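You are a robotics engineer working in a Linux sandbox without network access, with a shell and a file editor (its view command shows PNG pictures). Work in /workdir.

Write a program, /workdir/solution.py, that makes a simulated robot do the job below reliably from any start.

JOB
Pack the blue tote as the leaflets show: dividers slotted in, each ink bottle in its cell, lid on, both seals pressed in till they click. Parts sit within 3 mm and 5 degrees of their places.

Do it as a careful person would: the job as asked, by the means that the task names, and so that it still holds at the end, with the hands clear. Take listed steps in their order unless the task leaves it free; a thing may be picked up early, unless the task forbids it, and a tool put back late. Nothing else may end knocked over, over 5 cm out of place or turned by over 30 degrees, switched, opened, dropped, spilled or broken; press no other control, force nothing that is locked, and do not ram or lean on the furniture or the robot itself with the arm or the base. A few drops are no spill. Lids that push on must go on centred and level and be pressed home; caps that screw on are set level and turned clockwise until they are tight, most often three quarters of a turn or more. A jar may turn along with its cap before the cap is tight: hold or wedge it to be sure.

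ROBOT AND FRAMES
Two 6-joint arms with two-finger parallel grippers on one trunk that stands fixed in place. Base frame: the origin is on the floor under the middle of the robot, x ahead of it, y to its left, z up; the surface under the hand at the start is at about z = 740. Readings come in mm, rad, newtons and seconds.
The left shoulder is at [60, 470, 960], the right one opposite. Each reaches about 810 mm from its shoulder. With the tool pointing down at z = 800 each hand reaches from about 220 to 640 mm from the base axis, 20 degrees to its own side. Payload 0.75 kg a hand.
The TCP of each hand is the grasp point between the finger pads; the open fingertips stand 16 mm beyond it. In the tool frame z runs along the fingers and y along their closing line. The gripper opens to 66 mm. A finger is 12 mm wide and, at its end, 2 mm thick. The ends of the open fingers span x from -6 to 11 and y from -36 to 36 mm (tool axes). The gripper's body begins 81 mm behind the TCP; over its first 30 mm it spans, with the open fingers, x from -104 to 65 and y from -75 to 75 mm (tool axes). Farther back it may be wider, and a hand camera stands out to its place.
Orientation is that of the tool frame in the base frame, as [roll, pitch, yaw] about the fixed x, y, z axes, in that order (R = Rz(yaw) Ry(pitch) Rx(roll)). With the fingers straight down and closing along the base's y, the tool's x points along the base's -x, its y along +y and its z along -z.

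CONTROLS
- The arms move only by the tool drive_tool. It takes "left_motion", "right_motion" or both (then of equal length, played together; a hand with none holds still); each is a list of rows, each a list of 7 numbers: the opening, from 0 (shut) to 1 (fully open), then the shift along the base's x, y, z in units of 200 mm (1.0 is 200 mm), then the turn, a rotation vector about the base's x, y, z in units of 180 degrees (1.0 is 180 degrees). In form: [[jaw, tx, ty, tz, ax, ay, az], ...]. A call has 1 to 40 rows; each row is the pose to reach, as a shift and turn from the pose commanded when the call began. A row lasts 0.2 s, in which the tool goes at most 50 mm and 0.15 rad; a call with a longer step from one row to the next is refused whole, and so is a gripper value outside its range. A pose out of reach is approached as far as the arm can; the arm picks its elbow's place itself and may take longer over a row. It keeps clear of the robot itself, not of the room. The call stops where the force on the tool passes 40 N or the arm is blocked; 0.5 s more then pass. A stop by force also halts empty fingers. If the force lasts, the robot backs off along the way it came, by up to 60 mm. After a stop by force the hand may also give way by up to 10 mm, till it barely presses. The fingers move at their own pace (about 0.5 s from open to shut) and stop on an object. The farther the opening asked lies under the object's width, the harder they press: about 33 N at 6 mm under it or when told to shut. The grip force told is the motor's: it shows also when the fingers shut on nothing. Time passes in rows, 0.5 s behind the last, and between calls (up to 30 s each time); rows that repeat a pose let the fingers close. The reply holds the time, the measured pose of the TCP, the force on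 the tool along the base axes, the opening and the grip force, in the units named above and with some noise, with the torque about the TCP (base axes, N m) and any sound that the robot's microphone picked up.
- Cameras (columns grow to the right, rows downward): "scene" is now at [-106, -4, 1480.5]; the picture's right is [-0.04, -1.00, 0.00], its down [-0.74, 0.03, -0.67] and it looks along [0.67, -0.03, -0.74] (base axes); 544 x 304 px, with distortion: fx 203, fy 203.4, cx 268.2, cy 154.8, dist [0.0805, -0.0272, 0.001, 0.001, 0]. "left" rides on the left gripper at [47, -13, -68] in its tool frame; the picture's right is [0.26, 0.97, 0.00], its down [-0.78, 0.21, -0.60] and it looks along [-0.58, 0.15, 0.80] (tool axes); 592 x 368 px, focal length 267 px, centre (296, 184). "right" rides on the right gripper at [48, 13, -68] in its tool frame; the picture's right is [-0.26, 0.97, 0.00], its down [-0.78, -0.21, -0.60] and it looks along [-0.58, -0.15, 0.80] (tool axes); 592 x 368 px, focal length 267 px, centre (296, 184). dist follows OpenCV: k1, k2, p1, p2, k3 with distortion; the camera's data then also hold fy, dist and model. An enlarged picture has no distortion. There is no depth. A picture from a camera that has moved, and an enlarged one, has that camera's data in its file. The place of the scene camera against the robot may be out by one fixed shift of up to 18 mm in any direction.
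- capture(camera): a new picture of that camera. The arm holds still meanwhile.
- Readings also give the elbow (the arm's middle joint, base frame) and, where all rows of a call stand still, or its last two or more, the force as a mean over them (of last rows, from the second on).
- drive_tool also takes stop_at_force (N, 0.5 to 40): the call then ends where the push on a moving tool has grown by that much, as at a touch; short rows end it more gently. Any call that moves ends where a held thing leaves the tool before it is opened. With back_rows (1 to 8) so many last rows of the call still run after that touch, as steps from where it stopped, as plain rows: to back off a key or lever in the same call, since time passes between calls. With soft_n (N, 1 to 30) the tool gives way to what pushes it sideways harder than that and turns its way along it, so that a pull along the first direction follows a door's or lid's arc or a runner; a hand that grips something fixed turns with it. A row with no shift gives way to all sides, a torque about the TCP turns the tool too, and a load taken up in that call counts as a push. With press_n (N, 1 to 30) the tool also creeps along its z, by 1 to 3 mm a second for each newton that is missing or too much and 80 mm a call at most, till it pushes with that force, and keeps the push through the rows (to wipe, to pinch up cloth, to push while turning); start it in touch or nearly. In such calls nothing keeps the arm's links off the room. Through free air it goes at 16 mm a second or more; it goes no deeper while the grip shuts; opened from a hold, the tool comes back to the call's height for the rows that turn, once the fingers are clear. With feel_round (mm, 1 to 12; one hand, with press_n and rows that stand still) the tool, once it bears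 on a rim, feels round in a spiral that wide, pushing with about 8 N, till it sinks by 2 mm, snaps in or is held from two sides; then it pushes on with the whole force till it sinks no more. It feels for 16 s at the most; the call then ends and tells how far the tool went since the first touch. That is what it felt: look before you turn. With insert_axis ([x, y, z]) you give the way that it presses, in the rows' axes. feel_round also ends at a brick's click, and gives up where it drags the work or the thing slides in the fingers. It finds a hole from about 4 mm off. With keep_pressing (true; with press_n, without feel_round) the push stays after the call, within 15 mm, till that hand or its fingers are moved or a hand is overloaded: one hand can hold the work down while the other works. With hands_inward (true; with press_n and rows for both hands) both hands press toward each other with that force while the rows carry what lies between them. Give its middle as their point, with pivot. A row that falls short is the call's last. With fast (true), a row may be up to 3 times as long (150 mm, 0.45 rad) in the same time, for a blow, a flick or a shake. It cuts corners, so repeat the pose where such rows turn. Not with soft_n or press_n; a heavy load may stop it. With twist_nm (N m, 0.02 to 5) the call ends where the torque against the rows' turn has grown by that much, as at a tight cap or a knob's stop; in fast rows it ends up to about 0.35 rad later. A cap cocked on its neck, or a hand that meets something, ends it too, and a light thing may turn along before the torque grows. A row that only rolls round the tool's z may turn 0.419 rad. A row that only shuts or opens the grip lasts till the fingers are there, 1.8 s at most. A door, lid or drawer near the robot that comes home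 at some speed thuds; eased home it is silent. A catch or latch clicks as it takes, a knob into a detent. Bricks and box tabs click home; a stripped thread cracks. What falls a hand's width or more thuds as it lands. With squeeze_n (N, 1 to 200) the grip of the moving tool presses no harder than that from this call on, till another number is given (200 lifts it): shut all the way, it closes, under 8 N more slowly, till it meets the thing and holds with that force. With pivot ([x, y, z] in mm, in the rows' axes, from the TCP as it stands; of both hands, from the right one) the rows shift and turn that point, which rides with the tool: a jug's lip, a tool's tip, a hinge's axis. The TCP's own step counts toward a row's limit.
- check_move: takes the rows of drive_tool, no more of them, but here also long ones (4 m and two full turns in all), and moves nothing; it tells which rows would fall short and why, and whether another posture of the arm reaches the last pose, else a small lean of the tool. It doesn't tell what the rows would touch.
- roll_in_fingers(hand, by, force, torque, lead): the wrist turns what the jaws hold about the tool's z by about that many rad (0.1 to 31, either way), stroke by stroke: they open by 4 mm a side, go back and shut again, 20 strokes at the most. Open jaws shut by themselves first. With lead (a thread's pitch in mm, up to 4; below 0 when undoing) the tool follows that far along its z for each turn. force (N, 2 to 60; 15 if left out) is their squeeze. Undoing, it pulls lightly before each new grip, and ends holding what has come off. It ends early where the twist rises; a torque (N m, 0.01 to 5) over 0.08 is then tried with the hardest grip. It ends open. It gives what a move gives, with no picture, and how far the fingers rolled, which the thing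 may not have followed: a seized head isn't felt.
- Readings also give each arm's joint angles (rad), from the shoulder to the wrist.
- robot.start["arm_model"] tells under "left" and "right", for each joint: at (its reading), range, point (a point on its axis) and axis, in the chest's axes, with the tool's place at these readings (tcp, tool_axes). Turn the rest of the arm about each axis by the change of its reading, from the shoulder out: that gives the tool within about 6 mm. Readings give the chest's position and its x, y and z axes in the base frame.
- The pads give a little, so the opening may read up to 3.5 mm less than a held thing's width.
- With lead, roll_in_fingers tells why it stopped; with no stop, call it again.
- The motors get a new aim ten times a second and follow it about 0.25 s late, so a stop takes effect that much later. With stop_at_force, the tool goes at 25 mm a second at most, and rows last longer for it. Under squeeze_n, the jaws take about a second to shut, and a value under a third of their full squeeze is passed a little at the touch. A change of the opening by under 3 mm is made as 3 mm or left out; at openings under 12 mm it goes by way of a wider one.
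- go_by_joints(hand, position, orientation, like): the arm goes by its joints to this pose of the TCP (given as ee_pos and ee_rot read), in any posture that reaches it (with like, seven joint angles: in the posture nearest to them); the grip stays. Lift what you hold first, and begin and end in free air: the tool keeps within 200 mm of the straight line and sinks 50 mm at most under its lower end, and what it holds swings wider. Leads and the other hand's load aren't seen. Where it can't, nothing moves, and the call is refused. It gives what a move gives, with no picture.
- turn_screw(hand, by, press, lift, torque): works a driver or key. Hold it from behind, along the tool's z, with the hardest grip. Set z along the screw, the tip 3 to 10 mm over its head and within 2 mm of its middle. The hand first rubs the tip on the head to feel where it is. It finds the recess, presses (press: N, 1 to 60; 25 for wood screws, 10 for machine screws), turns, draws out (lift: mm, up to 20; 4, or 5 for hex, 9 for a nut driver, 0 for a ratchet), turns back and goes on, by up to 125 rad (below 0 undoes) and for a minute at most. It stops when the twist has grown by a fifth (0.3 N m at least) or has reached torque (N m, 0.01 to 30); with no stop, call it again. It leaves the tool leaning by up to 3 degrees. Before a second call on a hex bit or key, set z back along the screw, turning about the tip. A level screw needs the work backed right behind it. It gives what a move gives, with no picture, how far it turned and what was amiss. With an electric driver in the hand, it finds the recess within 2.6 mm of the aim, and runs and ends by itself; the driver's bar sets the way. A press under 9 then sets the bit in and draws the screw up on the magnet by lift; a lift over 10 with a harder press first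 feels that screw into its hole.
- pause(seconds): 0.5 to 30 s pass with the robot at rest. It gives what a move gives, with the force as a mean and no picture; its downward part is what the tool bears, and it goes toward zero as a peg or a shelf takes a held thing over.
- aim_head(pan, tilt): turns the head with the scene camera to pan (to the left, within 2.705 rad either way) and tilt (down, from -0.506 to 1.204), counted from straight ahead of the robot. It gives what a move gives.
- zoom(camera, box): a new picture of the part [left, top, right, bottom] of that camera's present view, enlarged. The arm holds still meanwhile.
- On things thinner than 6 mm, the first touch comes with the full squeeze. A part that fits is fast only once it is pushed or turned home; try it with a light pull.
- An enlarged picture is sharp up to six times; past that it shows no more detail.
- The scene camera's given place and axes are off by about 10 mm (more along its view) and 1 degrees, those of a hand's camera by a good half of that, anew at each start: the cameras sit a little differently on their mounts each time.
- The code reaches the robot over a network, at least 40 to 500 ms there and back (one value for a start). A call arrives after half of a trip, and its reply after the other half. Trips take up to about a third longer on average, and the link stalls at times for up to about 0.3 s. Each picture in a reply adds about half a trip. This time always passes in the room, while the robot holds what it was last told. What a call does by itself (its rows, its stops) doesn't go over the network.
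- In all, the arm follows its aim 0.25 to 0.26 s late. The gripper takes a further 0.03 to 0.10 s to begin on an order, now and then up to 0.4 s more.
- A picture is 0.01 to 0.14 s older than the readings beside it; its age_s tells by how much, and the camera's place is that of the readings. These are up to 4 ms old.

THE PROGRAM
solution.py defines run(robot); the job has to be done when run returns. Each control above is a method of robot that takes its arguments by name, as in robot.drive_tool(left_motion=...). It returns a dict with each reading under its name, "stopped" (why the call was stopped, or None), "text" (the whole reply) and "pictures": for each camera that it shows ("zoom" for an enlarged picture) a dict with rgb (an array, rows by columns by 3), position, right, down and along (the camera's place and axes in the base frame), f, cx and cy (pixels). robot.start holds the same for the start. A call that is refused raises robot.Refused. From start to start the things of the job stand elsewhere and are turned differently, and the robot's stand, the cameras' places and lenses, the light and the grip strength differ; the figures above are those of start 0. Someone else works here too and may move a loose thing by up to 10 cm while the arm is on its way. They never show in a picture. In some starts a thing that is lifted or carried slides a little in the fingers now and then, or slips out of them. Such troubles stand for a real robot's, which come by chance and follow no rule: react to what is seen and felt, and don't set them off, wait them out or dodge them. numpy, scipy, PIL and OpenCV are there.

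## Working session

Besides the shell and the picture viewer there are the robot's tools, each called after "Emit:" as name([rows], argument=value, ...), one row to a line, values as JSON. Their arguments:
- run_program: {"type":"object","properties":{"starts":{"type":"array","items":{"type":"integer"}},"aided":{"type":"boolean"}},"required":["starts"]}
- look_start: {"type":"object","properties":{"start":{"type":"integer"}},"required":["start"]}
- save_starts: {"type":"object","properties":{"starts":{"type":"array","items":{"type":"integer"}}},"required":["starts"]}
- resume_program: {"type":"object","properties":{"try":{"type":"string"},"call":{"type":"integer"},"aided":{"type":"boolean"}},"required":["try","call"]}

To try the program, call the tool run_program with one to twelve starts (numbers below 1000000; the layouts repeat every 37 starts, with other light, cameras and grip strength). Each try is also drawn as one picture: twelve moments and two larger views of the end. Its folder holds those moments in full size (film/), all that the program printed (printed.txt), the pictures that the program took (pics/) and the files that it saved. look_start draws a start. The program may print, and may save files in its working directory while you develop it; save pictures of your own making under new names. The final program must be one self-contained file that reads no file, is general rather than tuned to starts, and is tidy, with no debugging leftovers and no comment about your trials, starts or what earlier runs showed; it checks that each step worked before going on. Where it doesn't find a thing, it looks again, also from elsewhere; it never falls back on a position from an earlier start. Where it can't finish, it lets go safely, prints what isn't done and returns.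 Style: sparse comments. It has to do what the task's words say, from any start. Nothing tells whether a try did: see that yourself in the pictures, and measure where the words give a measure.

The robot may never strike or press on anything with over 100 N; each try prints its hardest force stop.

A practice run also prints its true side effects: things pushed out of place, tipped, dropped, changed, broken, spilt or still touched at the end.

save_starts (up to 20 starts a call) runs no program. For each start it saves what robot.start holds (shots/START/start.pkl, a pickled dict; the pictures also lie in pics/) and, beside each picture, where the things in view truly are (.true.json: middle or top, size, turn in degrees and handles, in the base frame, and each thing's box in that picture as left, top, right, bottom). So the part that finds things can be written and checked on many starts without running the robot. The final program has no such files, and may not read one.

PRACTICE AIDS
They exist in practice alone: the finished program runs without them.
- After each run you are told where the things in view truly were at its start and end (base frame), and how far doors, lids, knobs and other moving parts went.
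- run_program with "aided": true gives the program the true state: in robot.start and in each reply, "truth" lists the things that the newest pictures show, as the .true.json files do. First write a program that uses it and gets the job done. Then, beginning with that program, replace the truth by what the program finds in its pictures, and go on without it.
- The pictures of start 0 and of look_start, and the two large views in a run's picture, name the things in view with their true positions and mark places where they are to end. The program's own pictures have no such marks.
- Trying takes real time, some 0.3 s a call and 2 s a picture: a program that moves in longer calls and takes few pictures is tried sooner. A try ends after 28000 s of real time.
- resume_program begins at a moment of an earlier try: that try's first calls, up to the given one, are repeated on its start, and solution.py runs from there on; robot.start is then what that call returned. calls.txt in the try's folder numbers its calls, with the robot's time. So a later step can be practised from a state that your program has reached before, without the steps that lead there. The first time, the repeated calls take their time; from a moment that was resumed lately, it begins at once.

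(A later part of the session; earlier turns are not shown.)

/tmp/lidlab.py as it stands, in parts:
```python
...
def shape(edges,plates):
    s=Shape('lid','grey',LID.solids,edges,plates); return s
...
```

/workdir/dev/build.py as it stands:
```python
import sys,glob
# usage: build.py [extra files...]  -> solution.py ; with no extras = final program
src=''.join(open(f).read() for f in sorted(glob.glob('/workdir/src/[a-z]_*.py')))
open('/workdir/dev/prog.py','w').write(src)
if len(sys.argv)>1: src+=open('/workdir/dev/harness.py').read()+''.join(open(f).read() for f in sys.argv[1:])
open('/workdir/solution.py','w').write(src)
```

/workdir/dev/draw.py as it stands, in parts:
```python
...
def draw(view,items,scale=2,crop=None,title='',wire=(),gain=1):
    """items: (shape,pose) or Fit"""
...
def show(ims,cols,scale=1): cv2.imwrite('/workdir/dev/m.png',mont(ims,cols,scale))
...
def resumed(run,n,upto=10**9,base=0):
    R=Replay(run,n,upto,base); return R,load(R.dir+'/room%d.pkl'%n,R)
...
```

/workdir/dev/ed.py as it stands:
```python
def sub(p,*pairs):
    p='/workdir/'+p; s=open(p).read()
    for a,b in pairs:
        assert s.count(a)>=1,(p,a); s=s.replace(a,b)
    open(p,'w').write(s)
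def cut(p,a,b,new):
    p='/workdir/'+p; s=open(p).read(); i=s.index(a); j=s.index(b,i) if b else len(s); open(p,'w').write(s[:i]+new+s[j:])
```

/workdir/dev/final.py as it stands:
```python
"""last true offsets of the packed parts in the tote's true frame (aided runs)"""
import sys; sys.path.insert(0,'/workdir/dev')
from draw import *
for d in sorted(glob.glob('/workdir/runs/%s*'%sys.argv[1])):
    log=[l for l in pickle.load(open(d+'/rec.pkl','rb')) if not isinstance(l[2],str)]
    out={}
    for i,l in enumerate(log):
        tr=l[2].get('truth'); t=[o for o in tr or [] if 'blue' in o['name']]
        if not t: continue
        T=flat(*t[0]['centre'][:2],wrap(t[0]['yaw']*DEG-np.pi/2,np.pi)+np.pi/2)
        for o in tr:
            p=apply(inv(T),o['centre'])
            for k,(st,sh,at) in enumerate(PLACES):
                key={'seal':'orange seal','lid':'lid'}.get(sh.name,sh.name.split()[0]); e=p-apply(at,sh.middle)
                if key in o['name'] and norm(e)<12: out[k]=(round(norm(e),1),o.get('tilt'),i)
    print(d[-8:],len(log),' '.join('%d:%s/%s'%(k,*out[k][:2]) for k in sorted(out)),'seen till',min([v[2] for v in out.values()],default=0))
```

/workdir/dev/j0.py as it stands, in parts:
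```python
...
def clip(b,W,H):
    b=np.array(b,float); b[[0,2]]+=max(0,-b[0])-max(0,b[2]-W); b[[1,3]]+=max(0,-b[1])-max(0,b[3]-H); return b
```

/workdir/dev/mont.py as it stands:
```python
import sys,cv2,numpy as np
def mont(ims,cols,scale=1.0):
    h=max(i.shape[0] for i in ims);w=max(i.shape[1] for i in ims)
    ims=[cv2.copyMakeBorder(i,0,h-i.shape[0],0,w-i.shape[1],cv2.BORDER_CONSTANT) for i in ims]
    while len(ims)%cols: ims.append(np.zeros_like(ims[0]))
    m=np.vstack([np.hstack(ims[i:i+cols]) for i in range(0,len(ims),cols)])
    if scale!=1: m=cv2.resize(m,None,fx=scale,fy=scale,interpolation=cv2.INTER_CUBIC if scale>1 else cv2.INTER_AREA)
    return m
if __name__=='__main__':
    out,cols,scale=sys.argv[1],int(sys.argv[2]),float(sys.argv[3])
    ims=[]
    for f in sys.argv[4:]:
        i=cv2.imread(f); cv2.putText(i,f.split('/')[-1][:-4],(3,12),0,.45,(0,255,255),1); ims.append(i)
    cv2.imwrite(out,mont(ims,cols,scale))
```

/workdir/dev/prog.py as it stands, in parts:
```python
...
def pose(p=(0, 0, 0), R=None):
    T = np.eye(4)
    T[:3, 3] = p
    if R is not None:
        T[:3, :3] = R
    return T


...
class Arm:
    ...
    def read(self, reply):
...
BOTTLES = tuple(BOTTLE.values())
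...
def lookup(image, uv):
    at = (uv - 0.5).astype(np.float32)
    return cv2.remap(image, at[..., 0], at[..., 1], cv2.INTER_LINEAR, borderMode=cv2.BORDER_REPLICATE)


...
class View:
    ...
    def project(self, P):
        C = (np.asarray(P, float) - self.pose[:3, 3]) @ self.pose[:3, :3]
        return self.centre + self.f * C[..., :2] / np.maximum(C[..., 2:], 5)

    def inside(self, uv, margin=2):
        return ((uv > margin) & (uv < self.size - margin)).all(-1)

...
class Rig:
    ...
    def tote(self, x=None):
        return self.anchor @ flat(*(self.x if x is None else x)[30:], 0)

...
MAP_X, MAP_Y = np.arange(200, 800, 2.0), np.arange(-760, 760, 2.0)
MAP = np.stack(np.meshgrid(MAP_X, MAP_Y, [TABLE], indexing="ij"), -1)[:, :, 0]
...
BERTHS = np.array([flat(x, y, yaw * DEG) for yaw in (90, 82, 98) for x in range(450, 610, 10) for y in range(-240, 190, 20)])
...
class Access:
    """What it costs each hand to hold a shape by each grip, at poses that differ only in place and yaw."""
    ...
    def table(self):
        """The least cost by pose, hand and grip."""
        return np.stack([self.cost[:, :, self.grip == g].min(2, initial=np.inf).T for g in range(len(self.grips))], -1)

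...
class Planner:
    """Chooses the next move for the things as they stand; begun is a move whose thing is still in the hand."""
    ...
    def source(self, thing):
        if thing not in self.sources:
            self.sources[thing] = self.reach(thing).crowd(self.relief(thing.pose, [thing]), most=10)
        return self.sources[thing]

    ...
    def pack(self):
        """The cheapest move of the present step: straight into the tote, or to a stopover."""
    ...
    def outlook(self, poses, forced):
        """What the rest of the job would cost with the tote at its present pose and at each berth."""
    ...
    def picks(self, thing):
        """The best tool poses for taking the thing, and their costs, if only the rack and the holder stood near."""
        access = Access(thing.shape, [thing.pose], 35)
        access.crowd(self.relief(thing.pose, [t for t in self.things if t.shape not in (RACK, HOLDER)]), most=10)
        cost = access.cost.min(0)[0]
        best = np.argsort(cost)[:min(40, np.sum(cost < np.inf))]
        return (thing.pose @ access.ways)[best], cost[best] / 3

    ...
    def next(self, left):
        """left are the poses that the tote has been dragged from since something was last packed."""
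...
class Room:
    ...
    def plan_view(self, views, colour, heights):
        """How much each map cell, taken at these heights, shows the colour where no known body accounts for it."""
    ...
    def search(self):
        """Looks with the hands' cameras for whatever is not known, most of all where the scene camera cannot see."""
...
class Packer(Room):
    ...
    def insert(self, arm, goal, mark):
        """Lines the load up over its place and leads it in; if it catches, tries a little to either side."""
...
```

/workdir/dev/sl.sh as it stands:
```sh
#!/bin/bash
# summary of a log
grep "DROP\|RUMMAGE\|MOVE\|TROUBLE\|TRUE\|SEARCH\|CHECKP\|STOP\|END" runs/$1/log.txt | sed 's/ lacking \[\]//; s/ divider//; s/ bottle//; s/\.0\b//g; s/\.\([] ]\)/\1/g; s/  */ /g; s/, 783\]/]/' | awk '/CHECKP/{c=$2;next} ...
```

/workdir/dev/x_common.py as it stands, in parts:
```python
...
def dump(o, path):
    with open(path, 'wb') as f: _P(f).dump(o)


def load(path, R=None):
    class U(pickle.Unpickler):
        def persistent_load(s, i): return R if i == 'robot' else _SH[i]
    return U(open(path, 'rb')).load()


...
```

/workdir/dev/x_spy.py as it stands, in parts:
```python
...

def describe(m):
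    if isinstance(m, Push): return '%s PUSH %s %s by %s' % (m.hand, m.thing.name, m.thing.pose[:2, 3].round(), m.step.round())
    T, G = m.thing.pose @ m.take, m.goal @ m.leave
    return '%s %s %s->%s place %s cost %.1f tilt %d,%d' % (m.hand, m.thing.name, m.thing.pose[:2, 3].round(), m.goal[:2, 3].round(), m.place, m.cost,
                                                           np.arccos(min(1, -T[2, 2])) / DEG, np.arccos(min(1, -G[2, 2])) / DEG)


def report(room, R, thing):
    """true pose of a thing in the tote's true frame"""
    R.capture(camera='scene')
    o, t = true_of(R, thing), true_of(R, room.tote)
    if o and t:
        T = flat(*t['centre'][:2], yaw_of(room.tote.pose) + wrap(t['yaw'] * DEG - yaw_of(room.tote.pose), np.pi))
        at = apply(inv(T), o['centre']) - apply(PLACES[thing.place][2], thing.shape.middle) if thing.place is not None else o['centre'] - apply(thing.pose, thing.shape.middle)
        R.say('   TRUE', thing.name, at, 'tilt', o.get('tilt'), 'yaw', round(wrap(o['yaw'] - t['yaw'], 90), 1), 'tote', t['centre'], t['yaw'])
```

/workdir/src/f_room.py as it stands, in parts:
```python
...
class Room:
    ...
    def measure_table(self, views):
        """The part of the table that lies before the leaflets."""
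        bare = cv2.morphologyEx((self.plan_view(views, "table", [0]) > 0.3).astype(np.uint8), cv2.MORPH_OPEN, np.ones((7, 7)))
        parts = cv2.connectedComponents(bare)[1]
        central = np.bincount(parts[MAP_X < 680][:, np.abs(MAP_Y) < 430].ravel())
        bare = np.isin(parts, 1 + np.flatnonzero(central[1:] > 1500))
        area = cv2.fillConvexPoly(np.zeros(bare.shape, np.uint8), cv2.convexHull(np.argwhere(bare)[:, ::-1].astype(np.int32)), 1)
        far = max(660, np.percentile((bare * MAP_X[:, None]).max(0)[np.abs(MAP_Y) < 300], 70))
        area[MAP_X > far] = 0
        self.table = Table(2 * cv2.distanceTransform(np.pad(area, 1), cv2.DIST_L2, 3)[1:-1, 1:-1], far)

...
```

```bash
cd /workdir && python dev/build.py && python dev/final.py 041; dev/sl.sh 041_start485; grep -c pop runs/041_*/log.txt
```

```text
start481 1086 0:0.0/0 1:0.0/0 2:1.3/0 3:0.2/0 4:0.9/0 5:0.9/0 6:1.3/0 7:0.6/0 8:1.3/0 9:1.2/0 10:0.5/0 11:1.2/0 12:0.0/0 13:0.8/0 14:0.2/0 seen till 948
start482 1107 0:0.0/0 1:0.0/0 2:0.2/0 3:0.2/0 4:1.5/0 5:0.9/0 6:0.6/0 7:1.3/0 8:1.2/0 9:0.8/0 10:1.1/0 11:0.5/0 12:1.0/0 13:1.0/0 14:0.2/0 seen till 939
start484 1012 0:0.0/0 1:0.0/0 2:1.0/0 3:0.6/0 4:1.1/0 5:2.1/0 6:1.1/0 7:1.1/0 8:0.8/0 9:1.3/0 10:1.2/0 11:1.3/0 12:1.0/0 13:0.7/0 14:0.7/0 seen till 967
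start485 904 0:1.0/0 1:0.0/0 2:1.0/0 3:0.4/0 4:1.2/0 5:1.9/0 6:0.5/0 8:0.5/0 9:0.8/0 10:0.4/0 11:1.0/0 seen till 903
start488 969 0:1.0/0 1:1.0/0 2:0.5/0 3:1.0/0 4:1.6/0 5:1.1/0 6:2.2/0 7:0.4/0 8:1.7/0 9:0.5/0 10:2.5/0 11:0.6/0 12:0.0/0 13:0.1/0 14:0.1/0 seen till 781
start489 981 0:1.0/0 1:1.0/0 2:0.4/0 3:0.6/0 4:0.5/0 5:1.2/0 6:0.5/0 7:0.5/0 8:0.9/0 9:0.5/0 10:0.8/0 11:1.2/0 12:1.4/0 13:0.8/0 14:0.7/0 seen till 846
start490 1112 0:0.0/0 1:0.0/0 2:0.5/0 3:0.6/0 4:0.6/0 5:0.6/0 6:0.5/0 7:1.0/0 8:0.9/0 9:0.4/0 10:1.3/0 11:1.0/0 12:0.0/0 13:1.1/0 14:0.1/0 seen till 989
start491 1114 0:0.0/0 1:0.0/0 2:0.2/0 3:1.0/0 4:2.3/0 5:1.5/0 6:1.8/0 7:1.2/0 8:0.8/0 9:0.8/0 10:0.7/0 11:1.1/0 12:1.0/0 13:1.0/0 14:1.0/0 seen till 961
start492 1126 0:1.0/0 1:0.0/0 2:1.0/0 3:0.0/0 4:1.6/0 5:1.6/0 6:0.6/0 7:0.6/0 8:0.6/0 9:1.5/0 10:0.8/0 11:1.6/0 12:1.4/0 13:1.0/0 14:1.0/0 seen till 972
start494 1056 0:1.0/0 1:0.0/0 2:1.2/0 3:0.4/0 4:0.5/0 5:0.7/0 6:0.5/0 7:0.7/0 8:1.1/0 9:0.5/0 10:0.8/0 11:1.2/0 12:1.0/0 13:0.7/0 14:0.8/0 seen till 922
start496 1032 0:0.0/0 1:0.0/0 2:0.4/0 3:0.4/0 4:1.4/0 5:0.5/0 6:1.6/0 7:1.4/0 8:1.8/0 9:1.1/0 10:1.4/0 11:0.8/0 12:1.4/0 13:0.8/0 14:1.6/0 seen till 887
start497 1286 0:0.0/0 1:0.0/0 2:0.4/0 3:0.6/0 4:1.1/0 5:0.7/0 6:1.4/0 7:1.0/0 8:0.9/0 9:2.3/0 10:0.6/0 11:1.7/0 12:1.0/0 13:1.1/0 14:1.4/0 seen till 1149

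41 MOVE right seal [ 540 -285]->[ 390 -377] place None cost 7.5 tilt 15,14 cpu 24 => [-6 1 0] tilt 91 yaw 3 tote [579, -58] -95
96 MOVE right tote [579 -58]->[ 570 -220] place None cost 0.2 tilt 17,18 cpu 4 => [-1 -3 0] tilt 0 yaw 0 tote [569, -223] -90
130 MOVE right long [401 -31]->[ 568 -223] place 0 cost 0.4 tilt 9,9 cpu 1 => [0 0 0] tilt 0 yaw 0 tote [568, -223] -90
183 MOVE right short [ 366 -110]->[ 568 -287] place 3 cost 0.3 tilt 0,0 cpu 2 => [-0 0 0] tilt 0 yaw 0 tote [568, -223] -90
234 MOVE right short [329 47]->[ 568 -223] place 1 cost 0.4 tilt 9,8 cpu 2 => [0 0 0] tilt 0 yaw 0 tote [568, -223] -89
283 MOVE right short [364 45]->[ 568 -159] place 2 cost 1 tilt 8,9 cpu 2 => [ 0 -0.1 0 ] tilt 0 yaw -1 tote [568, -223] -89
340 MOVE left green [490 188]->[470 260] place None cost 5 tilt 0,0 cpu 3 => [-2 1 -0.3] tilt 0 yaw -21 tote [568, -223] -89
374 MOVE right seal [ 433 -209]->[ 339 -304] place None cost 7.5 tilt 14,14 cpu 3 => [-0.8 -1.2 0 ] tilt 91 yaw -41 tote [568, -223] -89
407 MOVE right tote [ 568 -223]->[520 40] place None cost 0.5 tilt 18,17 cpu 2 => [1 0 0] tilt 0 yaw 0 tote [521, 40] -98
446 MOVE left black [563 346]->[493 77] place 9 cost 0.2 tilt 17,16 cpu 1
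446  STOP 467 stopped in row 6 (left hand): the held thing left the tool; the commanded pose is now the measured one
446 TROUBLE the arm was stopped
473 MOVE left black [559 352]->[493 77] place 9 cost 0.2 tilt 17,16 cpu 9 => [-0.1 -0.8 -0.3] tilt 0 yaw 42 tote [521, 40] -98
522 MOVE left red [594 225]->[501 141] place 11 cost 0.5 tilt 17,17 cpu 2 => [ 0.9 0.4 -0.3] tilt 0 yaw -6 tote [521, 40] -98
575 MOVE left yellow [331 268]->[557 68] place 6 cost 0.7 tilt 30,30 cpu 2
575 TROUBLE the yellow is not where it was
586 MOVE left yellow [395 246]->[557 68] place 6 cost 0.7 tilt 30,30 cpu 3 => [-0.1 -0.4 -0.3] tilt 0 yaw -3 tote [521, 40] -98
644 MOVE left green [469 261]->[566 132] place 4 cost 1.1 tilt 30,31 cpu 2 => [ 0.9 0.7 -0.3] tilt 0 yaw 24 tote [521, 40] -98
702 MOVE left black [339 166]->[549 5] place 8 cost 1.4 tilt 39,39 cpu 2 => [ 0.2 -0.2 -0.3] tilt 0 yaw 14 tote [521, 40] -98
756 MOVE left red [358 396]->[540 -59] place 10 cost 2.5 tilt 47,47 cpu 1 => [ 0.1 -0.2 -0.3] tilt 0 yaw -6 tote [521, 40] -98
813 MOVE left green [460 382]->[476 -51] place 5 cost 2.9 tilt 30,30 cpu 2 => [ 1.3 -1.5 -0.3] tilt 0 yaw 26 tote [521, 40] -98
872 SEARCH ['yellow'] -> []
872 SEARCH [] -> []
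872 SEARCH ['yellow'] -> []
872 STOPPED no yellow is in sight and reach : room.work()
872 END 4 1414.2 cpu 122.914687437
runs/041_start481/log.txt:0
runs/041_start482/log.txt:0
runs/041_start484/log.txt:0
runs/041_start485/log.txt:0
runs/041_start488/log.txt:1
runs/041_start489/log.txt:0
runs/041_start490/log.txt:0
runs/041_start491/log.txt:0
runs/041_start492/log.txt:0
runs/041_start494/log.txt:0
runs/041_start496/log.txt:0
runs/041_start497/log.txt:0
```

View /workdir/runs/041_start485/film.png

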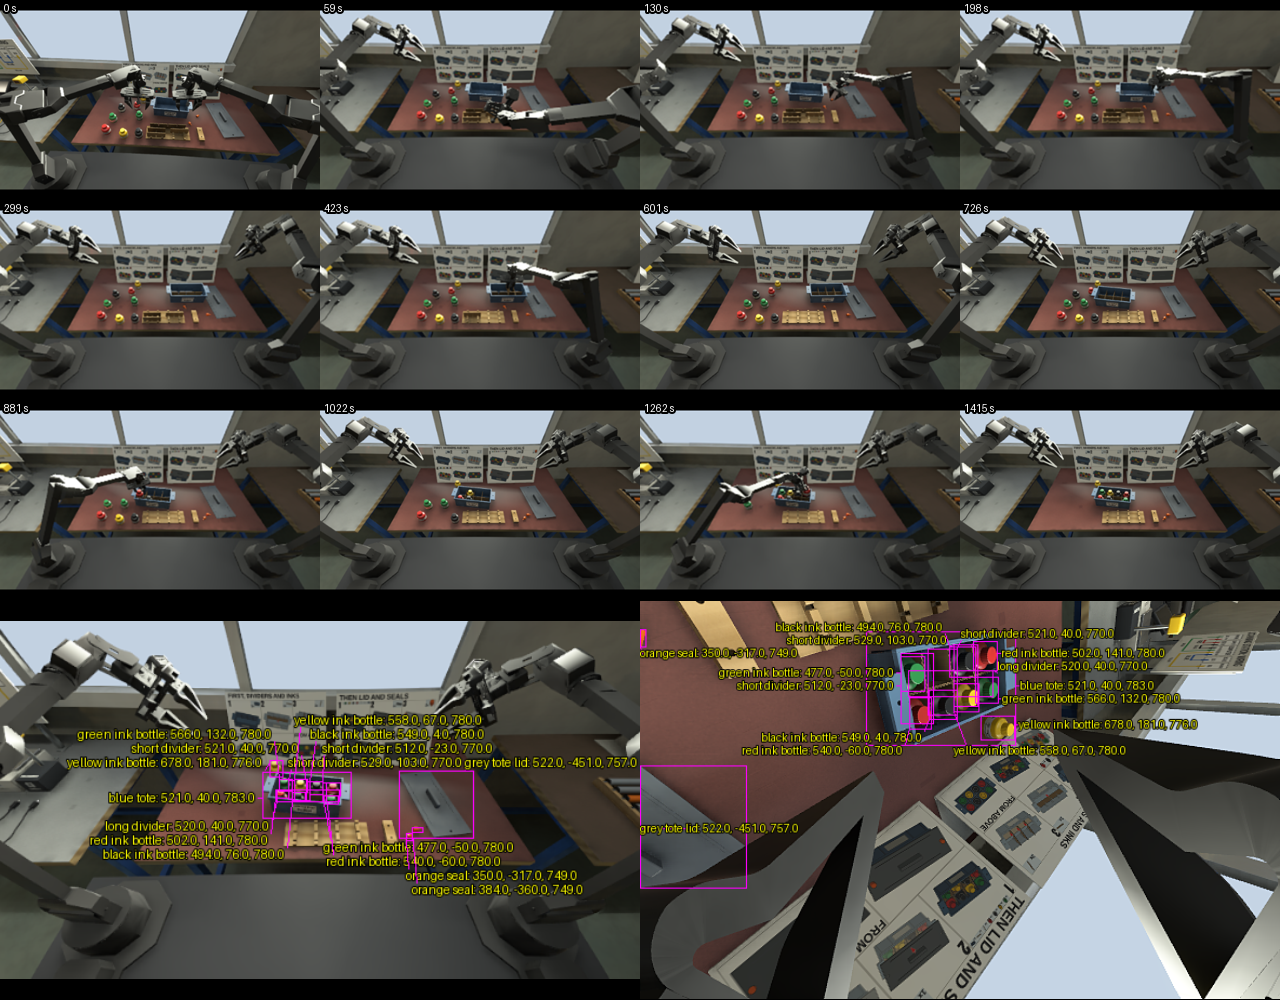

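```bash
cd /workdir && cat > /tmp/t11.py <<'EOF'
exec(open('/workdir/dev/draw.py').read())
import re,time
src=open('/workdir/dev/x_spy.py').read(); exec(src[src.index('def describe'):src.index('def report')])
R,room=resumed('041_start485',872)
print([(t.name,t.pose[:2,3].round()) for t in room.things if t.place is None])
print('far',room.table.fixtures[1].shape.corners[:,0].min())
P=Planner(room.things,room.table)
t=[t for t in P.loose if t.shape in BOTTLES][0]
a=Access(t.shape,[t.pose],35); print('bare',a.table().min(), np.sort(a.cost.ravel())[:10])
print('src',P.source(t).table().min())
print('picks',P.picks(t)[1])
print('pack',P.pack())
poses=np.concatenate([[room.tote.pose],BERTHS]); c=P.outlook(poses,True); i=np.argsort(c)[:10]; print(c[i],poses[i,:2,3])
m=P.next([]); print(m and describe(m))
EOF
python /tmp/t11.py
```

```text
[('tote', array([521.,  41.])), ('rack', array([365., -31.])), ('lid', array([ 523., -451.])), ('holder', array([ 365., -255.])), ('yellow bottle', array([680., 182.])), ('seal', array([ 338., -305.])), ('seal', array([ 383., -376.]))]
far 660.0
bare 0.49896283898456595 [0.5  0.54 0.69 0.72 0.74 0.78 0.79 0.81 0.82 0.92]
src inf
picks []
pack None
[3.99 4.   4.26 4.4  4.45 4.5  4.52 4.67 4.69 4.76] [[450. -40.]
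 [450. -60.]
 [450. -20.]
 [460. -60.]
 [450. -40.]
 [460. -40.]
 [450. -20.]
 [450. -60.]
 [460. -20.]
 [450.   0.]]
None
```

```bash
cd /workdir && cat > /tmp/t12.py <<'EOF'
exec(open('/workdir/dev/draw.py').read())
import re
ims=[]
for d in sorted(glob.glob('/workdir/runs/04[01]_*')):
    f=sorted(glob.glob(d+'/room*.pkl'),key=lambda f:int(re.search(r'room(\d+)',f).group(1)))
    room=load(f[1]); far=room.table.fixtures[1].shape.corners[:,0].min()
    s=int(d[-3:])
    print(d[-3:],s%37,far,max((t.pose[0,3].round(),t.name) for t in room.things))
    if s in (485,492,481,484):
        im=np.zeros(MAP.shape,np.float32)
        for v in room.last:
            uv=v.project(MAP); im=np.where(v.inside(uv)[...,None],lookup(v.rgb,uv),im)
        im=np.clip(im*1.3,0,255).astype(np.uint8)[:,:,::-1].copy(); im[int((far-200)/2)]=(0,255,0)
        b=(room.plan_view(room.last,'table',[0])*255).astype(np.uint8)
        ims+=[im[::-1,::-1].copy(),cv2.cvtColor(b[::-1,::-1].copy(),cv2.COLOR_GRAY2BGR)]
show(ims,2)
EOF
python /tmp/t12.py
```

```text
442 35 724.0 (np.float64(671.0), 'black bottle')
446 2 742.0 (np.float64(660.0), 'green bottle')
447 3 660.0 (np.float64(636.0), 'yellow bottle')
449 5 728.0 (np.float64(662.0), 'yellow bottle')
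450 6 660.0 (np.float64(595.0), 'green bottle')
452 8 734.0 (np.float64(642.0), 'yellow bottle')
454 10 748.0 (np.float64(669.0), 'seal')
456 12 742.0 (np.float64(654.0), 'yellow bottle')
458 14 660.0 (np.float64(532.0), 'tote')
463 19 762.0 (np.float64(669.0), 'green bottle')
465 21 708.0 (np.float64(614.0), 'black bottle')
475 31 764.0 (np.float64(700.0), 'black bottle')
481 0 744.0 (np.float64(676.0), 'yellow bottle')
482 1 722.0 (np.float64(663.0), 'yellow bottle')
484 3 660.0 (np.float64(635.0), 'yellow bottle')
485 4 660.0 (np.float64(680.0), 'yellow bottle')
488 7 752.0 (np.float64(672.0), 'black bottle')
489 8 736.0 (np.float64(642.0), 'yellow bottle')
490 9 760.0 (np.float64(684.0), 'yellow bottle')
491 10 748.0 (np.float64(668.0), 'seal')
492 11 784.0 (np.float64(725.0), 'green bottle')
494 13 732.0 (np.float64(661.0), 'black bottle')
496 15 703.2 (np.float64(624.0), 'black bottle')
497 16 747.2 (np.float64(665.0), 'black bottle')
```

View /workdir/dev/m.png

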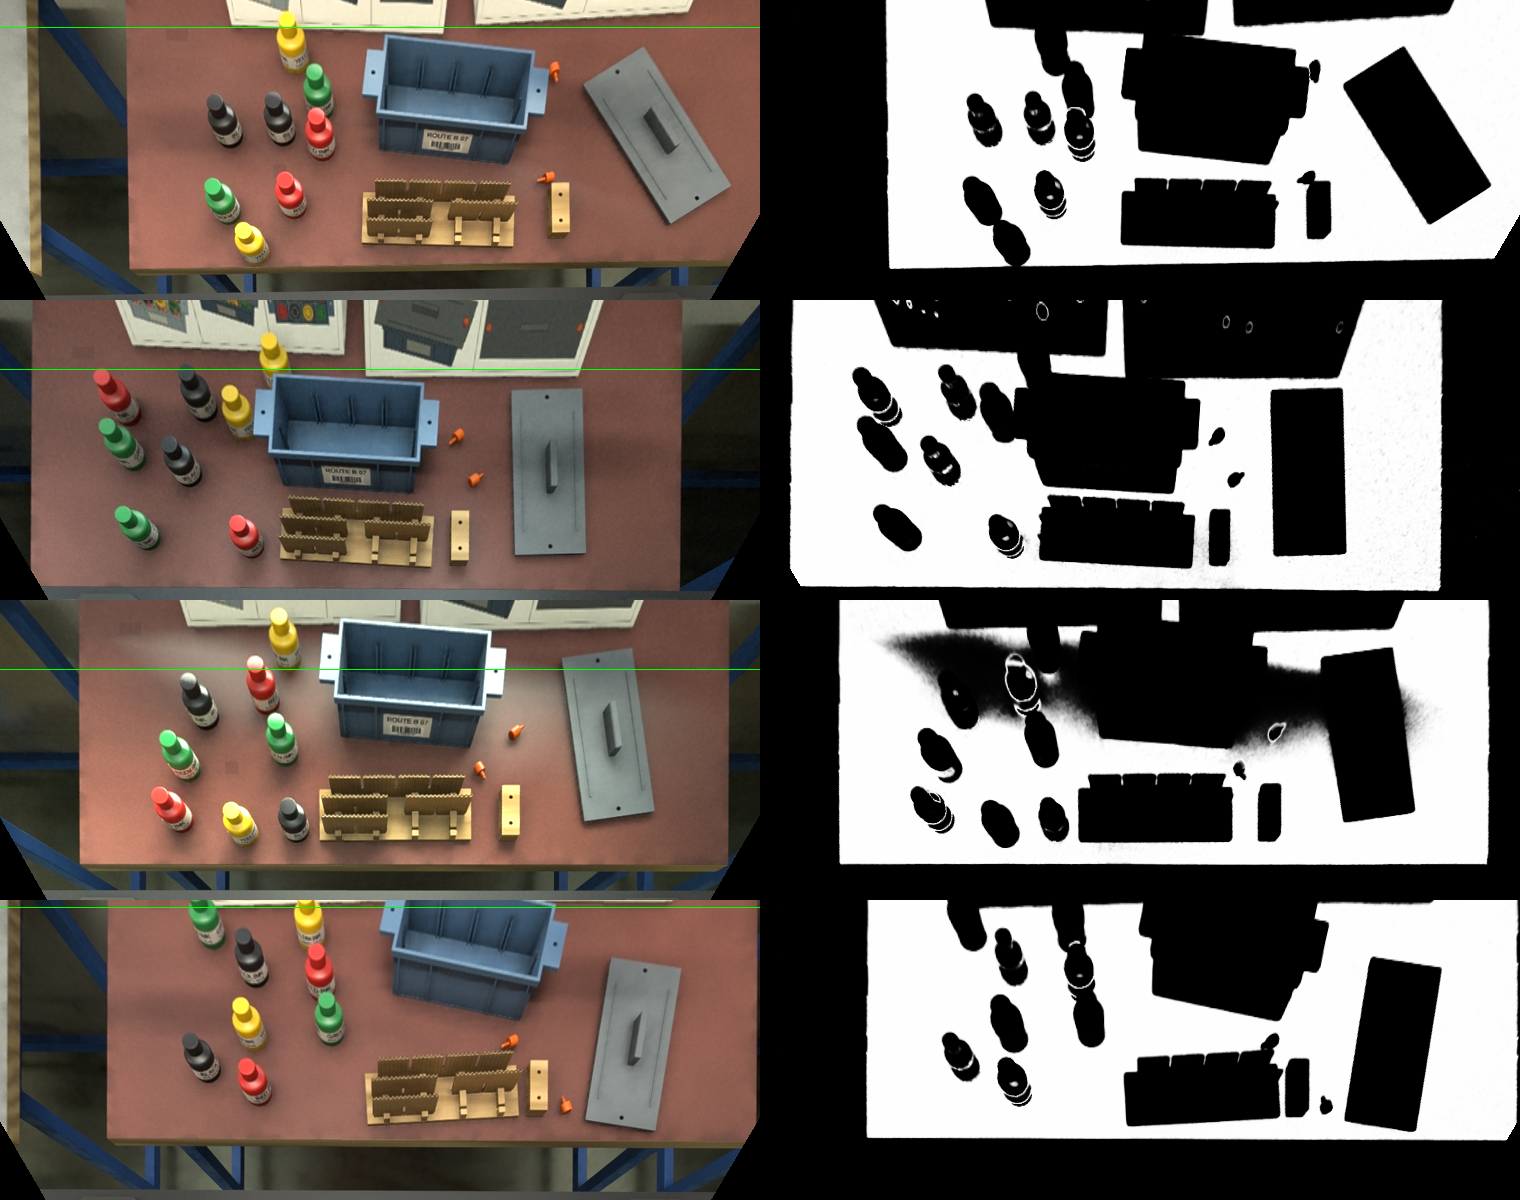

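```bash
cd /workdir && cat > /tmp/t13.py <<'EOF'
exec(open('/workdir/dev/draw.py').read())
import re
data={}
for d in sorted(glob.glob('/workdir/runs/03[5-9]_*')+glob.glob('/workdir/runs/04[01]_*')):
    f=sorted(glob.glob(d+'/room*.pkl'),key=lambda f:int(re.search(r'room(\d+)',f).group(1)))
    if len(f)<2: continue
    try: room=load(f[1])
    except Exception as e: print(d,e); continue
    im=np.zeros(MAP.shape,np.float32)
    for v in room.last:
        uv=v.project(MAP); im=np.where(v.inside(uv)[...,None],lookup(v.rgb,uv)/v.level*160,im)
    far=room.table.fixtures[1].shape.corners[:,0].min()
    near=MAP_X[np.argmax(room.table.inland[:,380]>0)]
    s=int(d.split('start')[1]); data[s]=(np.clip(im,0,255).astype(np.uint8),(room.plan_view(room.last,'table',[0])*255).astype(np.uint8),far,near)
pickle.dump(data,open('/tmp/tables.pkl','wb'))
for k in range(37): print(k,[(s,int(v[3]),int(v[2]-v[3])) for s,v in data.items() if s%37==k])
EOF
python /tmp/t13.py
```

```text
0 [(407, 268, 476), (481, 268, 476)]
1 [(408, 274, 446), (482, 274, 448)]
2 [(446, 270, 472)]
3 [(373, 244, 416), (447, 220, 440), (484, 222, 438)]
4 [(411, 270, 466), (485, 270, 390)]
5 [(375, 266, 462), (449, 266, 462)]
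6 [(376, 238, 422), (450, 220, 440)]
7 [(377, 270, 482), (414, 270, 482), (488, 268, 484)]
8 [(452, 264, 470), (489, 266, 470)]
9 [(416, 268, 488), (490, 268, 492)]
10 [(195, 266, 482), (454, 268, 480), (491, 268, 480)]
11 [(196, 320, 478), (418, 322, 466), (492, 320, 464)]
12 [(382, 268, 472), (456, 266, 476)]
13 [(198, 272, 462), (420, 272, 460), (494, 272, 460)]
14 [(384, 244, 416), (458, 222, 438)]
15 [(200, 238, 464), (422, 220, 484), (496, 218, 485)]
16 [(386, 270, 448), (497, 270, 477)]
17 [(387, 270, 430), (424, 270, 430)]
18 [(388, 218, 442), (425, 218, 442)]
19 [(389, 276, 484), (463, 276, 486)]
20 [(427, 272, 438)]
21 [(391, 238, 468), (465, 222, 486)]
22 [(392, 242, 456), (429, 220, 477)]
23 [(393, 224, 452)]
24 [(431, 274, 458)]
25 [(395, 322, 466)]
26 [(211, 318, 470), (433, 318, 472)]
27 [(397, 276, 478)]
28 [(213, 274, 492), (435, 274, 484)]
29 [(399, 272, 463)]
30 [(215, 274, 486), (437, 274, 480)]
31 [(216, 322, 440), (475, 322, 442)]
32 [(402, 220, 474), (439, 218, 474)]
33 [(403, 270, 484)]
34 [(404, 266, 482)]
35 [(405, 272, 452), (442, 272, 452)]
36 [(406, 272, 407)]
```

```bash
cd /workdir && python - <<'EOF'
import sys; sys.path.insert(0,'/workdir/dev')
from ed import *
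sub('src/f_room.py',("far = max(660, np.percentile(","far = max(MAP_X[area.any(1)][0] + 440, np.percentile("))
EOF
dev/sl.sh 041_start488 | tail -8; grep -n "pop" runs/041_start488/log.txt; n=$(grep -n "pop" runs/041_start488/log.txt | cut -d: -f1); sed -n "$((n-32)),$((n+50))p" runs/041_start488/log.txt | cut -c1-200
```

```text
679 MOVE left green [354 427]->[479 -16] place 5 cost 2.1 tilt 30,30 cpu 1 => [-0.1 -1 -0.3] tilt 0 yaw -35 tote [524, 73] -97
729 MOVE right lid [ 537 -408]->[522 76] place 12 cost 4.7 tilt 44,45 cpu 4 => [0 0 0] tilt 0 yaw 0 tote [524, 73] -97
783 MOVE left seal [278 -48]->[539 222] place 13 cost 2 tilt 30,59 cpu 1 => [-0 0.9 0 ] tilt 0 yaw -1 tote [525, 73] -97
833 MOVE right seal [ 535 -169]->[ 552 -180] place None cost 8.7 tilt 9,10 cpu 1 => [ 2 -5 0] tilt 91 yaw 2 tote [525, 73] -97
861 MOVE right seal [ 552 -183]->[505 -71] place 14 cost 2 tilt 29,60 cpu 1
861 TROUBLE the seal has come out of its catch
918 MOVE right seal [507 -70]->[506 -70] place 14 cost 2.3 tilt 34,34 cpu 1 => [-0.1 0.1 0 ] tilt 0 yaw -4 tote [524, 72] -97
918 END 0 1446.6 cpu 101.522623445
550:  SOUND 913 ['heard: pop']
   fit296 seal r n[62] s0.60 d[ 0.4 -0.   1.   0.1  0.   0. ] sd[0.2 0.1 0.3 0.4 0.1 0.1]
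   fit297 seal r n[62] s0.75 d[ 0.3 -0.  -0.3 -0.2 -0.   0. ] sd[0.2 0.1 0.5 0.5 0.1 0.1]
   grip 37.8 
   grip 16.4 
   withdraw true[-254.8  -42.    17. ] tilt91
   fit298 lid r n[53] s1.00 d[-0.1 -1.1 -0.4 -0.1  0.1 -0.1] sd[1.6 0.3 0.2 0.3 0.1 0.1]
   fit299 lid s n[120] s0.97 d[-0.1  0.   0.   0.  -0.   0. ] sd[0.2 0.3 0.3 0.  0.  0.1]
   fit300 lid l n[110] s0.96 d[-0.1 -0.2 -0.1  0.  -0.   0. ] sd[0.2 0.2 0.2 0.  0.  0.1]
   fit301 seal r+s+l n[36, 56, 52] s0.96 d[ 0.1  0.1  1.3  0.7 -2.5  0. ] sd[0.1 0.1 0.1 0.3 0.4 0.6]
   fit302 seal r+s+l n[37, 57, 53] s0.98 d[ 0.1  0.1  1.3  0.8 -3.1  0. ] sd[0.1 0.1 0.1 0.3 0.4 0.6]
   bring h20 miss[-0.5 -0.2 -1. ] F[ 4.4  2.9 -2.8] true[-147.1    0.9  108. ] tilt1
   fit303 lid r n[53] s1.00 d[ 0.2 -0.1 -0.  -0.   0.1  0. ] sd[0.4 0.3 0.2 0.3 0.1 0.1]
   fit304 lid s n[111] s0.97 d[-0. -0. -0.  0.  0.  0.] sd[0.2 0.3 0.3 0.  0.  0.1]
   fit305 lid l n[101] s0.98 d[-0.2 -0.2 -0.1 -0.  -0.   0. ] sd[0.2 0.2 0.2 0.  0.  0.1]
   fit306 seal r+s+l n[36, 51, 46] s0.89 d[-0.   0.  -0.1  0.3 -0.6  0. ] sd[0.1 0.1 0.1 0.3 0.4 0.6]
   fit307 seal r+s+l n[36, 53, 47] s0.92 d[ 0.1  0.  -0.1  0.5 -2.2  0. ] sd[0.1 0.1 0.1 0.3 0.4 0.6]
   bring h20 miss[0.2 0.2 0. ] F[ 9.8  4.  -2.5] true[-147.    -0.1  110. ] tilt2
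   bring h7 miss[-0.4  0.5  0.2] F[ 5.3  2.5 -1.3] true[-146.1    1.    97. ] tilt2
   fit308 lid r n[49] s1.00 d[ 0.8  0.4 -0.   0.  -0.   0.1] sd[0.2 0.3 0.2 0.3 0.1 0.1]
   fit309 lid s n[111] s0.97 d[ 0.   0.1  0.   0.  -0.   0. ] sd[0.2 0.3 0.3 0.  0.  0.1]
   fit310 lid l n[101] s0.98 d[-0.2 -0.  -0.1 -0.  -0.   0.1] sd[0.2 0.2 0.2 0.  0.  0.1]
   fit311 seal r+s+l n[32, 43, 30] s1.00 d[-0.4 -0.  -0.5  0.1 -0.5  0. ] sd[0.1 0.1 0.1 0.5 0.6 0.6]
   fit312 seal r+s+l n[34, 44, 30] s1.00 d[-0.2 -0.  -0.5  0.2 -2.6  0.1] sd[0.1 0.1 0.1 0.5 1.  0.6]
   push 5 [-0.   0.2  1.3] [-2.1 -1.6  3.8] [([525.0, 73.0, 837.0], 0), ([542.0, 219.0, 830.0], 0), ([508.0, -72.0, 832.0], 3)]
   push 10 [0.2 0.3 1.1] [-0.8 -1.9  5.1] [([525.0, 73.0, 837.0], 0), ([542.0, 219.0, 830.0], 0), ([508.0, -72.0, 831.0], 3)]
   push 15 [0.2 0.2 0.9] [9.2 4.1 7.6] [([525.0, 73.0, 837.0], 0), ([542.0, 219.0, 830.0], 0), ([508.0, -72.0, 831.0], 3)]
   push 20 [0.2 0.1 0.8] [-3.4 -0.9 11.5] [([525.0, 73.0, 837.0], 0), ([542.0, 219.0, 830.0], 0), ([508.0, -72.0, 831.0], 2)]
   push 25 [0.3 0.1 0.7] [ 1.2 -0.8 14.1] [([525.0, 73.0, 837.0], 0), ([542.0, 219.0, 830.0], 0), ([508.0, -72.0, 831.0], 2)]
   push 30 [ 0.6 -0.   0.6] [-1.8 -1.7 16.6] [([525.0, 73.0, 837.0], 0), ([542.0, 219.0, 830.0], 0), ([508.0, -72.0, 831.0], 2)]
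  SOUND 911 ['heard: snap']
   push 35 [ 0.4 -0.2  0.1] [-3.8 -2.2 21.7] [([525.0, 73.0, 837.0], 0), ([542.0, 219.0, 830.0], 0), ([508.0, -73.0, 831.0], 2)]
   push 7 [-0.1  0.2  0.3] [1.1 0.8 1.1] [([525.0, 73.0, 837.0], 0), ([542.0, 219.0, 830.0], 0), ([508.0, -73.0, 831.0], 2)]
  SOUND 913 ['heard: pop']
   grip 27.3 true[-146.   -0.   91.] tilt0
   withdraw true[-146.   -0.   91.] tilt0
TROUBLE the seal has come out of its catch
   grip 38.2 
   withdraw 
CHECKPOINT 918 t 1381.3
   fit313 lid s n[128] s0.99 d[-0.  0.  0.  0.  0. -0.] sd[0.1 0.5 0.5 0.1 0.1 0.1]
   fit314 lid l n[157] s0.98 d[ 0.6  3.4 -1.7  0.1 -0.3 -0.2] sd[0.4 0.2 0.5 0.2 0.1 0.1]
   fit315 lid r n[110] s1.00 d[ 1.2 -0.4  0.  -0.1 -0.   0. ] sd[0.5 0.2 0.5 0.2 0.1 0.1]
MOVE right seal [507. -70.]->[506. -70.] place 14 cost 2.3 tilt 34,34 cpu 1 lacking []
   fit316 seal r n[66] s0.94 d[-0.6 -0.7  1.9  0.  -0.   0. ] sd[0.1 0.2 0.2 0.1 0.1 3. ]
   fit317 seal r n[65] s0.62 d[ 0.4  0.8  0.7  0.   0.  -0. ] sd[0.1 0.2 0.2 0.1 0.1 3. ]
   fit318 seal r n[68] s1.00 d[-0.  -0.1  0.1  0.   0.  -0. ] sd[0.1 0.2 0.2 0.1 0.1 2. ]
   grip 37.8 
   grip 16.4 
   withdraw true[-148.1    1.1  114. ] tilt1
   fit319 lid r n[37] s1.00 d[ 0.3  0.1  0.4 -0.2  0.   0.1] sd[0.1 0.2 0.1 0.1 0.  0.1]
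   fit320 lid s n[98] s0.96 d[ 0.   0.1 -0.   0.   0.  -0. ] sd[0.2 0.3 0.3 0.  0.  0.1]
   fit321 lid l n[111] s0.97 d[-0.1 -0.2 -0.1  0.  -0.   0. ] sd[0.2 0.2 0.2 0.  0.  0.1]
   fit322 seal r+s+l n[51, 0, 45] s0.87 d[ 0.  -0.1  0.1 -0.   0.4 -0. ] sd[0.1 0.1 0.1 0.4 0.3 0.6]
   fit323 seal r+s+l n[51, 0, 46] s0.88 d[ 0.  -0.1  0.1 -0.   0.4 -0. ] sd[0.1 0.1 0.1 0.4 0.4 0.6]
   bring h20 miss[-0.3  0.5  0.1] F[-0.9 -0.3 -1.3] true[-147.1    1.2  110. ] tilt0
   fit324 lid r n[24] s1.00 d[-0.  -0.4  0.  -0.1 -0.1  0.1] sd[0.1 0.2 0.1 0.2 0.1 0.1]
   fit325 lid s n[99] s0.98 d[-0.1  0.1 -0.  -0.  -0.  -0. ] sd[0.2 0.3 0.3 0.  0.  0.1]
   fit326 lid l n[101] s0.98 d[-0.1 -0.1 -0.1 -0.  -0.   0. ] sd[0.2 0.2 0.2 0.  0.  0.1]
   fit327 seal r+s+l n[46, 0, 43] s0.79 d[-0.1  0.2 -0.2 -0.  -0.  -0. ] sd[0.1 0.1 0.1 0.4 0.4 0.6]
   fit328 seal r+s+l n[47, 0, 45] s0.81 d[-0.1  0.2 -0.1 -0.2 -0.1 -0. ] sd[0.1 0.1 0.1 0.4 0.4 0.6]
   bring h20 miss[0.1 0.3 0.3] F[ 2.2  0.7 -0.9] true[-147.1    1.2  110. ] tilt0
   bring h7 miss[ 0.2 -0.  -0. ] F[-0.7 -1.4 -0.1] true[-147.     0.2   97. ] tilt0
   fit329 lid r n[28] s0.97 d[ 1.2 -1.5  1.  -0.1  0.5 -0.3] sd[0.2 0.3 0.2 0.3 0.1 0.2]
   fit330 lid s n[101] s0.98 d[-0.   0.1 -0.   0.   0.  -0. ] sd[0.2 0.3 0.3 0.  0.  0.1]
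   fit331 lid l n[103] s1.00 d[-0.2 -0.1 -0.2 -0.  -0.   0. ] sd[0.2 0.2 0.2 0.  0.  0.1]
   fit332 seal r+s+l n[36, 0, 21] s0.73 d[-0.1  0.5 -0.1  0.5  0.4 -0. ] sd[0.1 0.1 0.1 0.5 0.5 0.6]
   fit333 seal r+s+l n[37, 0, 23] s0.77 d[-0.2  0.6 -0.1  2.   1.2 -0. ] sd[0.1 0.1 0.1 0.8 0.6 0.6]
   push 5 [-0.6 -0.5 -0.7] [-2.2 -1.5  1.7] [([525.0, 73.0, 837.0], 0), ([542.0, 219.0, 830.0], 0), ([507.0, -73.0, 832.0], 1)]
   push 10 [-0.6 -0.3 -0.8] [2.1 2.6 5.4] [([525.0, 73.0, 837.0], 0), ([542.0, 219.0, 830.0], 0), ([507.0, -73.0, 831.0], 1)]
   push 15 [-0.8 -0.3 -0.9] [0.9 0.3 7.6] [([525.0, 73.0, 837.0], 0), ([542.0, 219.0, 830.0], 0), ([507.0, -73.0, 831.0], 1)]
   push 20 [-1.  -0.6 -0.9] [1.7 0.9 8.9] [([525.0, 73.0, 837.0], 0), ([542.0, 219.0, 830.0], 0), ([507.0, -73.0, 831.0], 1)]
   push 25 [-0.9 -0.6 -0.9] [ 5.4  4.6 12.1] [([525.0, 73.0, 837.0], 0), ([542.0, 219.0, 830.0], 0), ([506.0, -73.0, 831.0], 1)]
   push 30 [-1.2 -0.7 -1.1] [ 0.5 -0.2 13.9] [([525.0, 73.0, 837.0], 0), ([542.0, 219.0, 830.0], 0), ([506.0, -73.0, 831.0], 1)]
   push 35 [-1.2 -0.8 -1.2] [ 6.1  4.2 17.3] [([524.0, 72.0, 837.0], 0), ([542.0, 219.0, 830.0], 0), ([506.0, -73.0, 831.0], 1)]
   push 40 [-1.5 -0.9 -1.2] [ 0.8  2.  19.5] [([524.0, 72.0, 837.0], 0), ([542.0, 219.0, 830.0], 0), ([506.0, -73.0, 831.0], 1)]
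  SOUND 963 ['heard: snap']
   push 45 [-1.7 -1.1 -2. ] [-0.4 -1.  19.4] [([524.0, 72.0, 837.0], 0), ([542.0, 218.0, 830.0], 0), ([506.0, -74.0, 830.0], 1)]
   push 7 [-0.1  0.2  0.1] [-1.2 -1.2  0.1] [([524.0, 72.0, 837.0], 0), ([542.0, 218.0, 830.0], 0), ([506.0, -74.0, 830.0], 1)]
   grip 38.2 true[-147.1    1.2   90. ] tilt0
   withdraw true[-147.1    1.2   90. ] tilt0
   grip 65.9 true[-147.1    1.2   90. ] tilt0
   TRUE seal [-0.1  0.1  0. ] tilt 0 yaw -4.0 tote [524.0, 72.0, 783.0] -97.0
END 0 1446.6 cpu 101.522623445
```

```bash
cd /workdir && grep -h "STOP \|TROUBLE" runs/041_*/log.txt | cut -c1-150; dev/sl.sh 041_start484; dev/sl.sh 041_start490 | tail -8
```

```text
  STOP 713 stopped in row 6 (left hand): the held thing left the tool; the commanded pose is now the measured one
TROUBLE the arm was stopped
TROUBLE the yellow bottle is not where it was
  STOP 600 stopped in row 8 (left hand): the held thing left the tool; the commanded pose is now the measured one
TROUBLE the arm was stopped
  STOP 692 stopped in row 18 (left hand): the held thing left the tool; the commanded pose is now the measured one
TROUBLE the arm was stopped
  STOP 819 stopped in row 7 (right hand): the held thing left the tool; the commanded pose is now the measured one
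TROUBLE the arm was stopped
  STOP 467 stopped in row 6 (left hand): the held thing left the tool; the commanded pose is now the measured one
TROUBLE the arm was stopped
TROUBLE the yellow bottle is not where it was
TROUBLE the black bottle is not where it was
TROUBLE the seal has come out of its catch
TROUBLE the black bottle is not where it was
TROUBLE the yellow bottle is not where it was
TROUBLE the seal is not seen in the hand
TROUBLE the green bottle is not where it was
TROUBLE audit green bottle True
TROUBLE audit black bottle True
TROUBLE the green bottle is not where it was
TROUBLE the black bottle is not where it was
TROUBLE audit yellow bottle True
TROUBLE audit red bottle True
TROUBLE audit black bottle True
TROUBLE audit black bottle True

42 MOVE left tote [484 58]->[470 80] place None cost 0.3 tilt 8,8 cpu 16 => [-5 2 0] tilt 0 yaw 0 tote [465, 82] -98
92 MOVE left long [356 43]->[467 79] place 0 cost 0.5 tilt 9,8 cpu 1 => [0 0 0] tilt 0 yaw 0 tote [465, 81] -98
142 MOVE left short [287 124]->[476 142] place 2 cost 0.2 tilt 9,8 cpu 2 => [-0.4 -0.1 0 ] tilt 0 yaw 0 tote [466, 80] -98
198 MOVE left short [323 122]->[468 77] place 1 cost 0.5 tilt 17,17 cpu 2 => [-0 0 0] tilt 0 yaw 0 tote [466, 80] -98
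261 MOVE left short [314 -33]->[458 14] place 3 cost 1.3 tilt 9,8 cpu 2 => [-0.6 0 0 ] tilt 0 yaw 0 tote [466, 81] -98
318 MOVE left black [449 380]->[440 115] place 9 cost 0 tilt 0,0 cpu 2 => [-0.5 2.2 -0.3] tilt 0 yaw -29 tote [466, 81] -98
375 MOVE left red [307 256]->[449 178] place 11 cost 0 tilt 8,9 cpu 2 => [-0.3 1.2 -0.3] tilt 0 yaw -7 tote [466, 81] -98
426 MOVE left yellow [541 270]->[430 51] place 7 cost 0.1 tilt 9,8 cpu 2 => [-0.7 -0.7 -0.3] tilt 0 yaw 21 tote [466, 81] -98
479 MOVE left green [323 462]->[514 169] place 4 cost 0.2 tilt 8,8 cpu 2 => [ 0 -0.4 -0.3] tilt 0 yaw 34 tote [466, 81] -98
530 MOVE left black [579 349]->[495 42] place 8 cost 0.3 tilt 24,23 cpu 1 => [ 0.1 0.8 -0.3] tilt 0 yaw 3 tote [466, 81] -98
577 MOVE left red [571 501]->[486 -22] place 10 cost 0.8 tilt 31,30 cpu 2
577  STOP 600 stopped in row 8 (left hand): the held thing left the tool; the commanded pose is now the measured one
577 TROUBLE the arm was stopped
606 MOVE left green [482 491]->[421 -12] place 5 cost 0.7 tilt 17,16 cpu 13 => [-2 0.1 -0.3] tilt 0 yaw 2 tote [466, 81] -98
671 MOVE left red [579 490]->[486 -22] place 10 cost 0.8 tilt 31,30 cpu 2
671  STOP 692 stopped in row 18 (left hand): the held thing left the tool; the commanded pose is now the measured one
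671 TROUBLE the arm was stopped
698 MOVE left red [619 351]->[485 -22] place 10 cost 0.7 tilt 31,30 cpu 14 => [-1 0.6 -0.3] tilt 0 yaw -29 tote [466, 81] -98
750 MOVE left yellow [635 199]->[504 105] place 6 cost 0.9 tilt 24,23 cpu 2 => [-0.3 0.6 -0.3] tilt 0 yaw 10 tote [466, 81] -98
800 MOVE right lid [ 450 -335]->[467 78] place 12 cost 1.9 tilt 36,36 cpu 5
800  STOP 819 stopped in row 7 (right hand): the held thing left the tool; the commanded pose is now the measured one
800 TROUBLE the arm was stopped
825 MOVE right lid [ 454 -329]->[468 78] place 12 cost 1.9 tilt 36,36 cpu 6 => [-0.1 1 0 ] tilt 0 yaw 0 tote [466, 81] -98
879 MOVE right seal [ 503 -138]->[445 -67] place 14 cost 2.8 tilt 15,75 cpu 1 => [-0.5 0.5 0 ] tilt 0 yaw 8 tote [466, 81] -98
928 MOVE right seal [ 445 -205]->[450 -37] place None cost 8.7 tilt 14,15 cpu 1 => [-3.4 3.6 0.1] tilt 91 yaw -4 tote [466, 81] -98
958 MOVE left seal [448 -36]->[489 224] place 13 cost 2.1 tilt 29,59 cpu 1 => [-0.6 0.4 0 ] tilt 0 yaw -26 tote [466, 81] -98
958 END 0 1848.4 cpu 135.220585014
821 MOVE left black [361 229]->[516 -48] place 8 cost 1.7 tilt 39,40 cpu 2 => [ 0.7 -0.9 -0.3] tilt 0 yaw -39 tote [481, -17] 97
880 MOVE left yellow [684 160]->[451 -56] place 7 cost 2.5 tilt 40,39 cpu 1 => [ 0.7 -0.4 -0.3] tilt 0 yaw -5 tote [481, -17] 97
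936 MOVE right lid [ 507 -511]->[480 -21] place 12 cost 0.9 tilt 27,26 cpu 5 => [ 0.9 -1.1 0 ] tilt 0 yaw 0 tote [481, -17] 97
991 MOVE right seal [ 440 -376]->[ 498 -166] place 14 cost 1.2 tilt 30,59 cpu 1 => [-0.3 -2.1 0 ] tilt 0 yaw 17 tote [481, -16] 97
1039 MOVE right seal [ 280 -423]->[462 126] place 13 cost 2.6 tilt 29,59 cpu 1
1039 TROUBLE the seal is not seen in the hand
1074 MOVE right seal [ 365 -305]->[462 126] place 13 cost 2.7 tilt 45,59 cpu 0 => [0.2 1.1 0 ] tilt 0 yaw 18 tote [482, -16] 97
1074 END 0 1854 cpu 121.926726484
```

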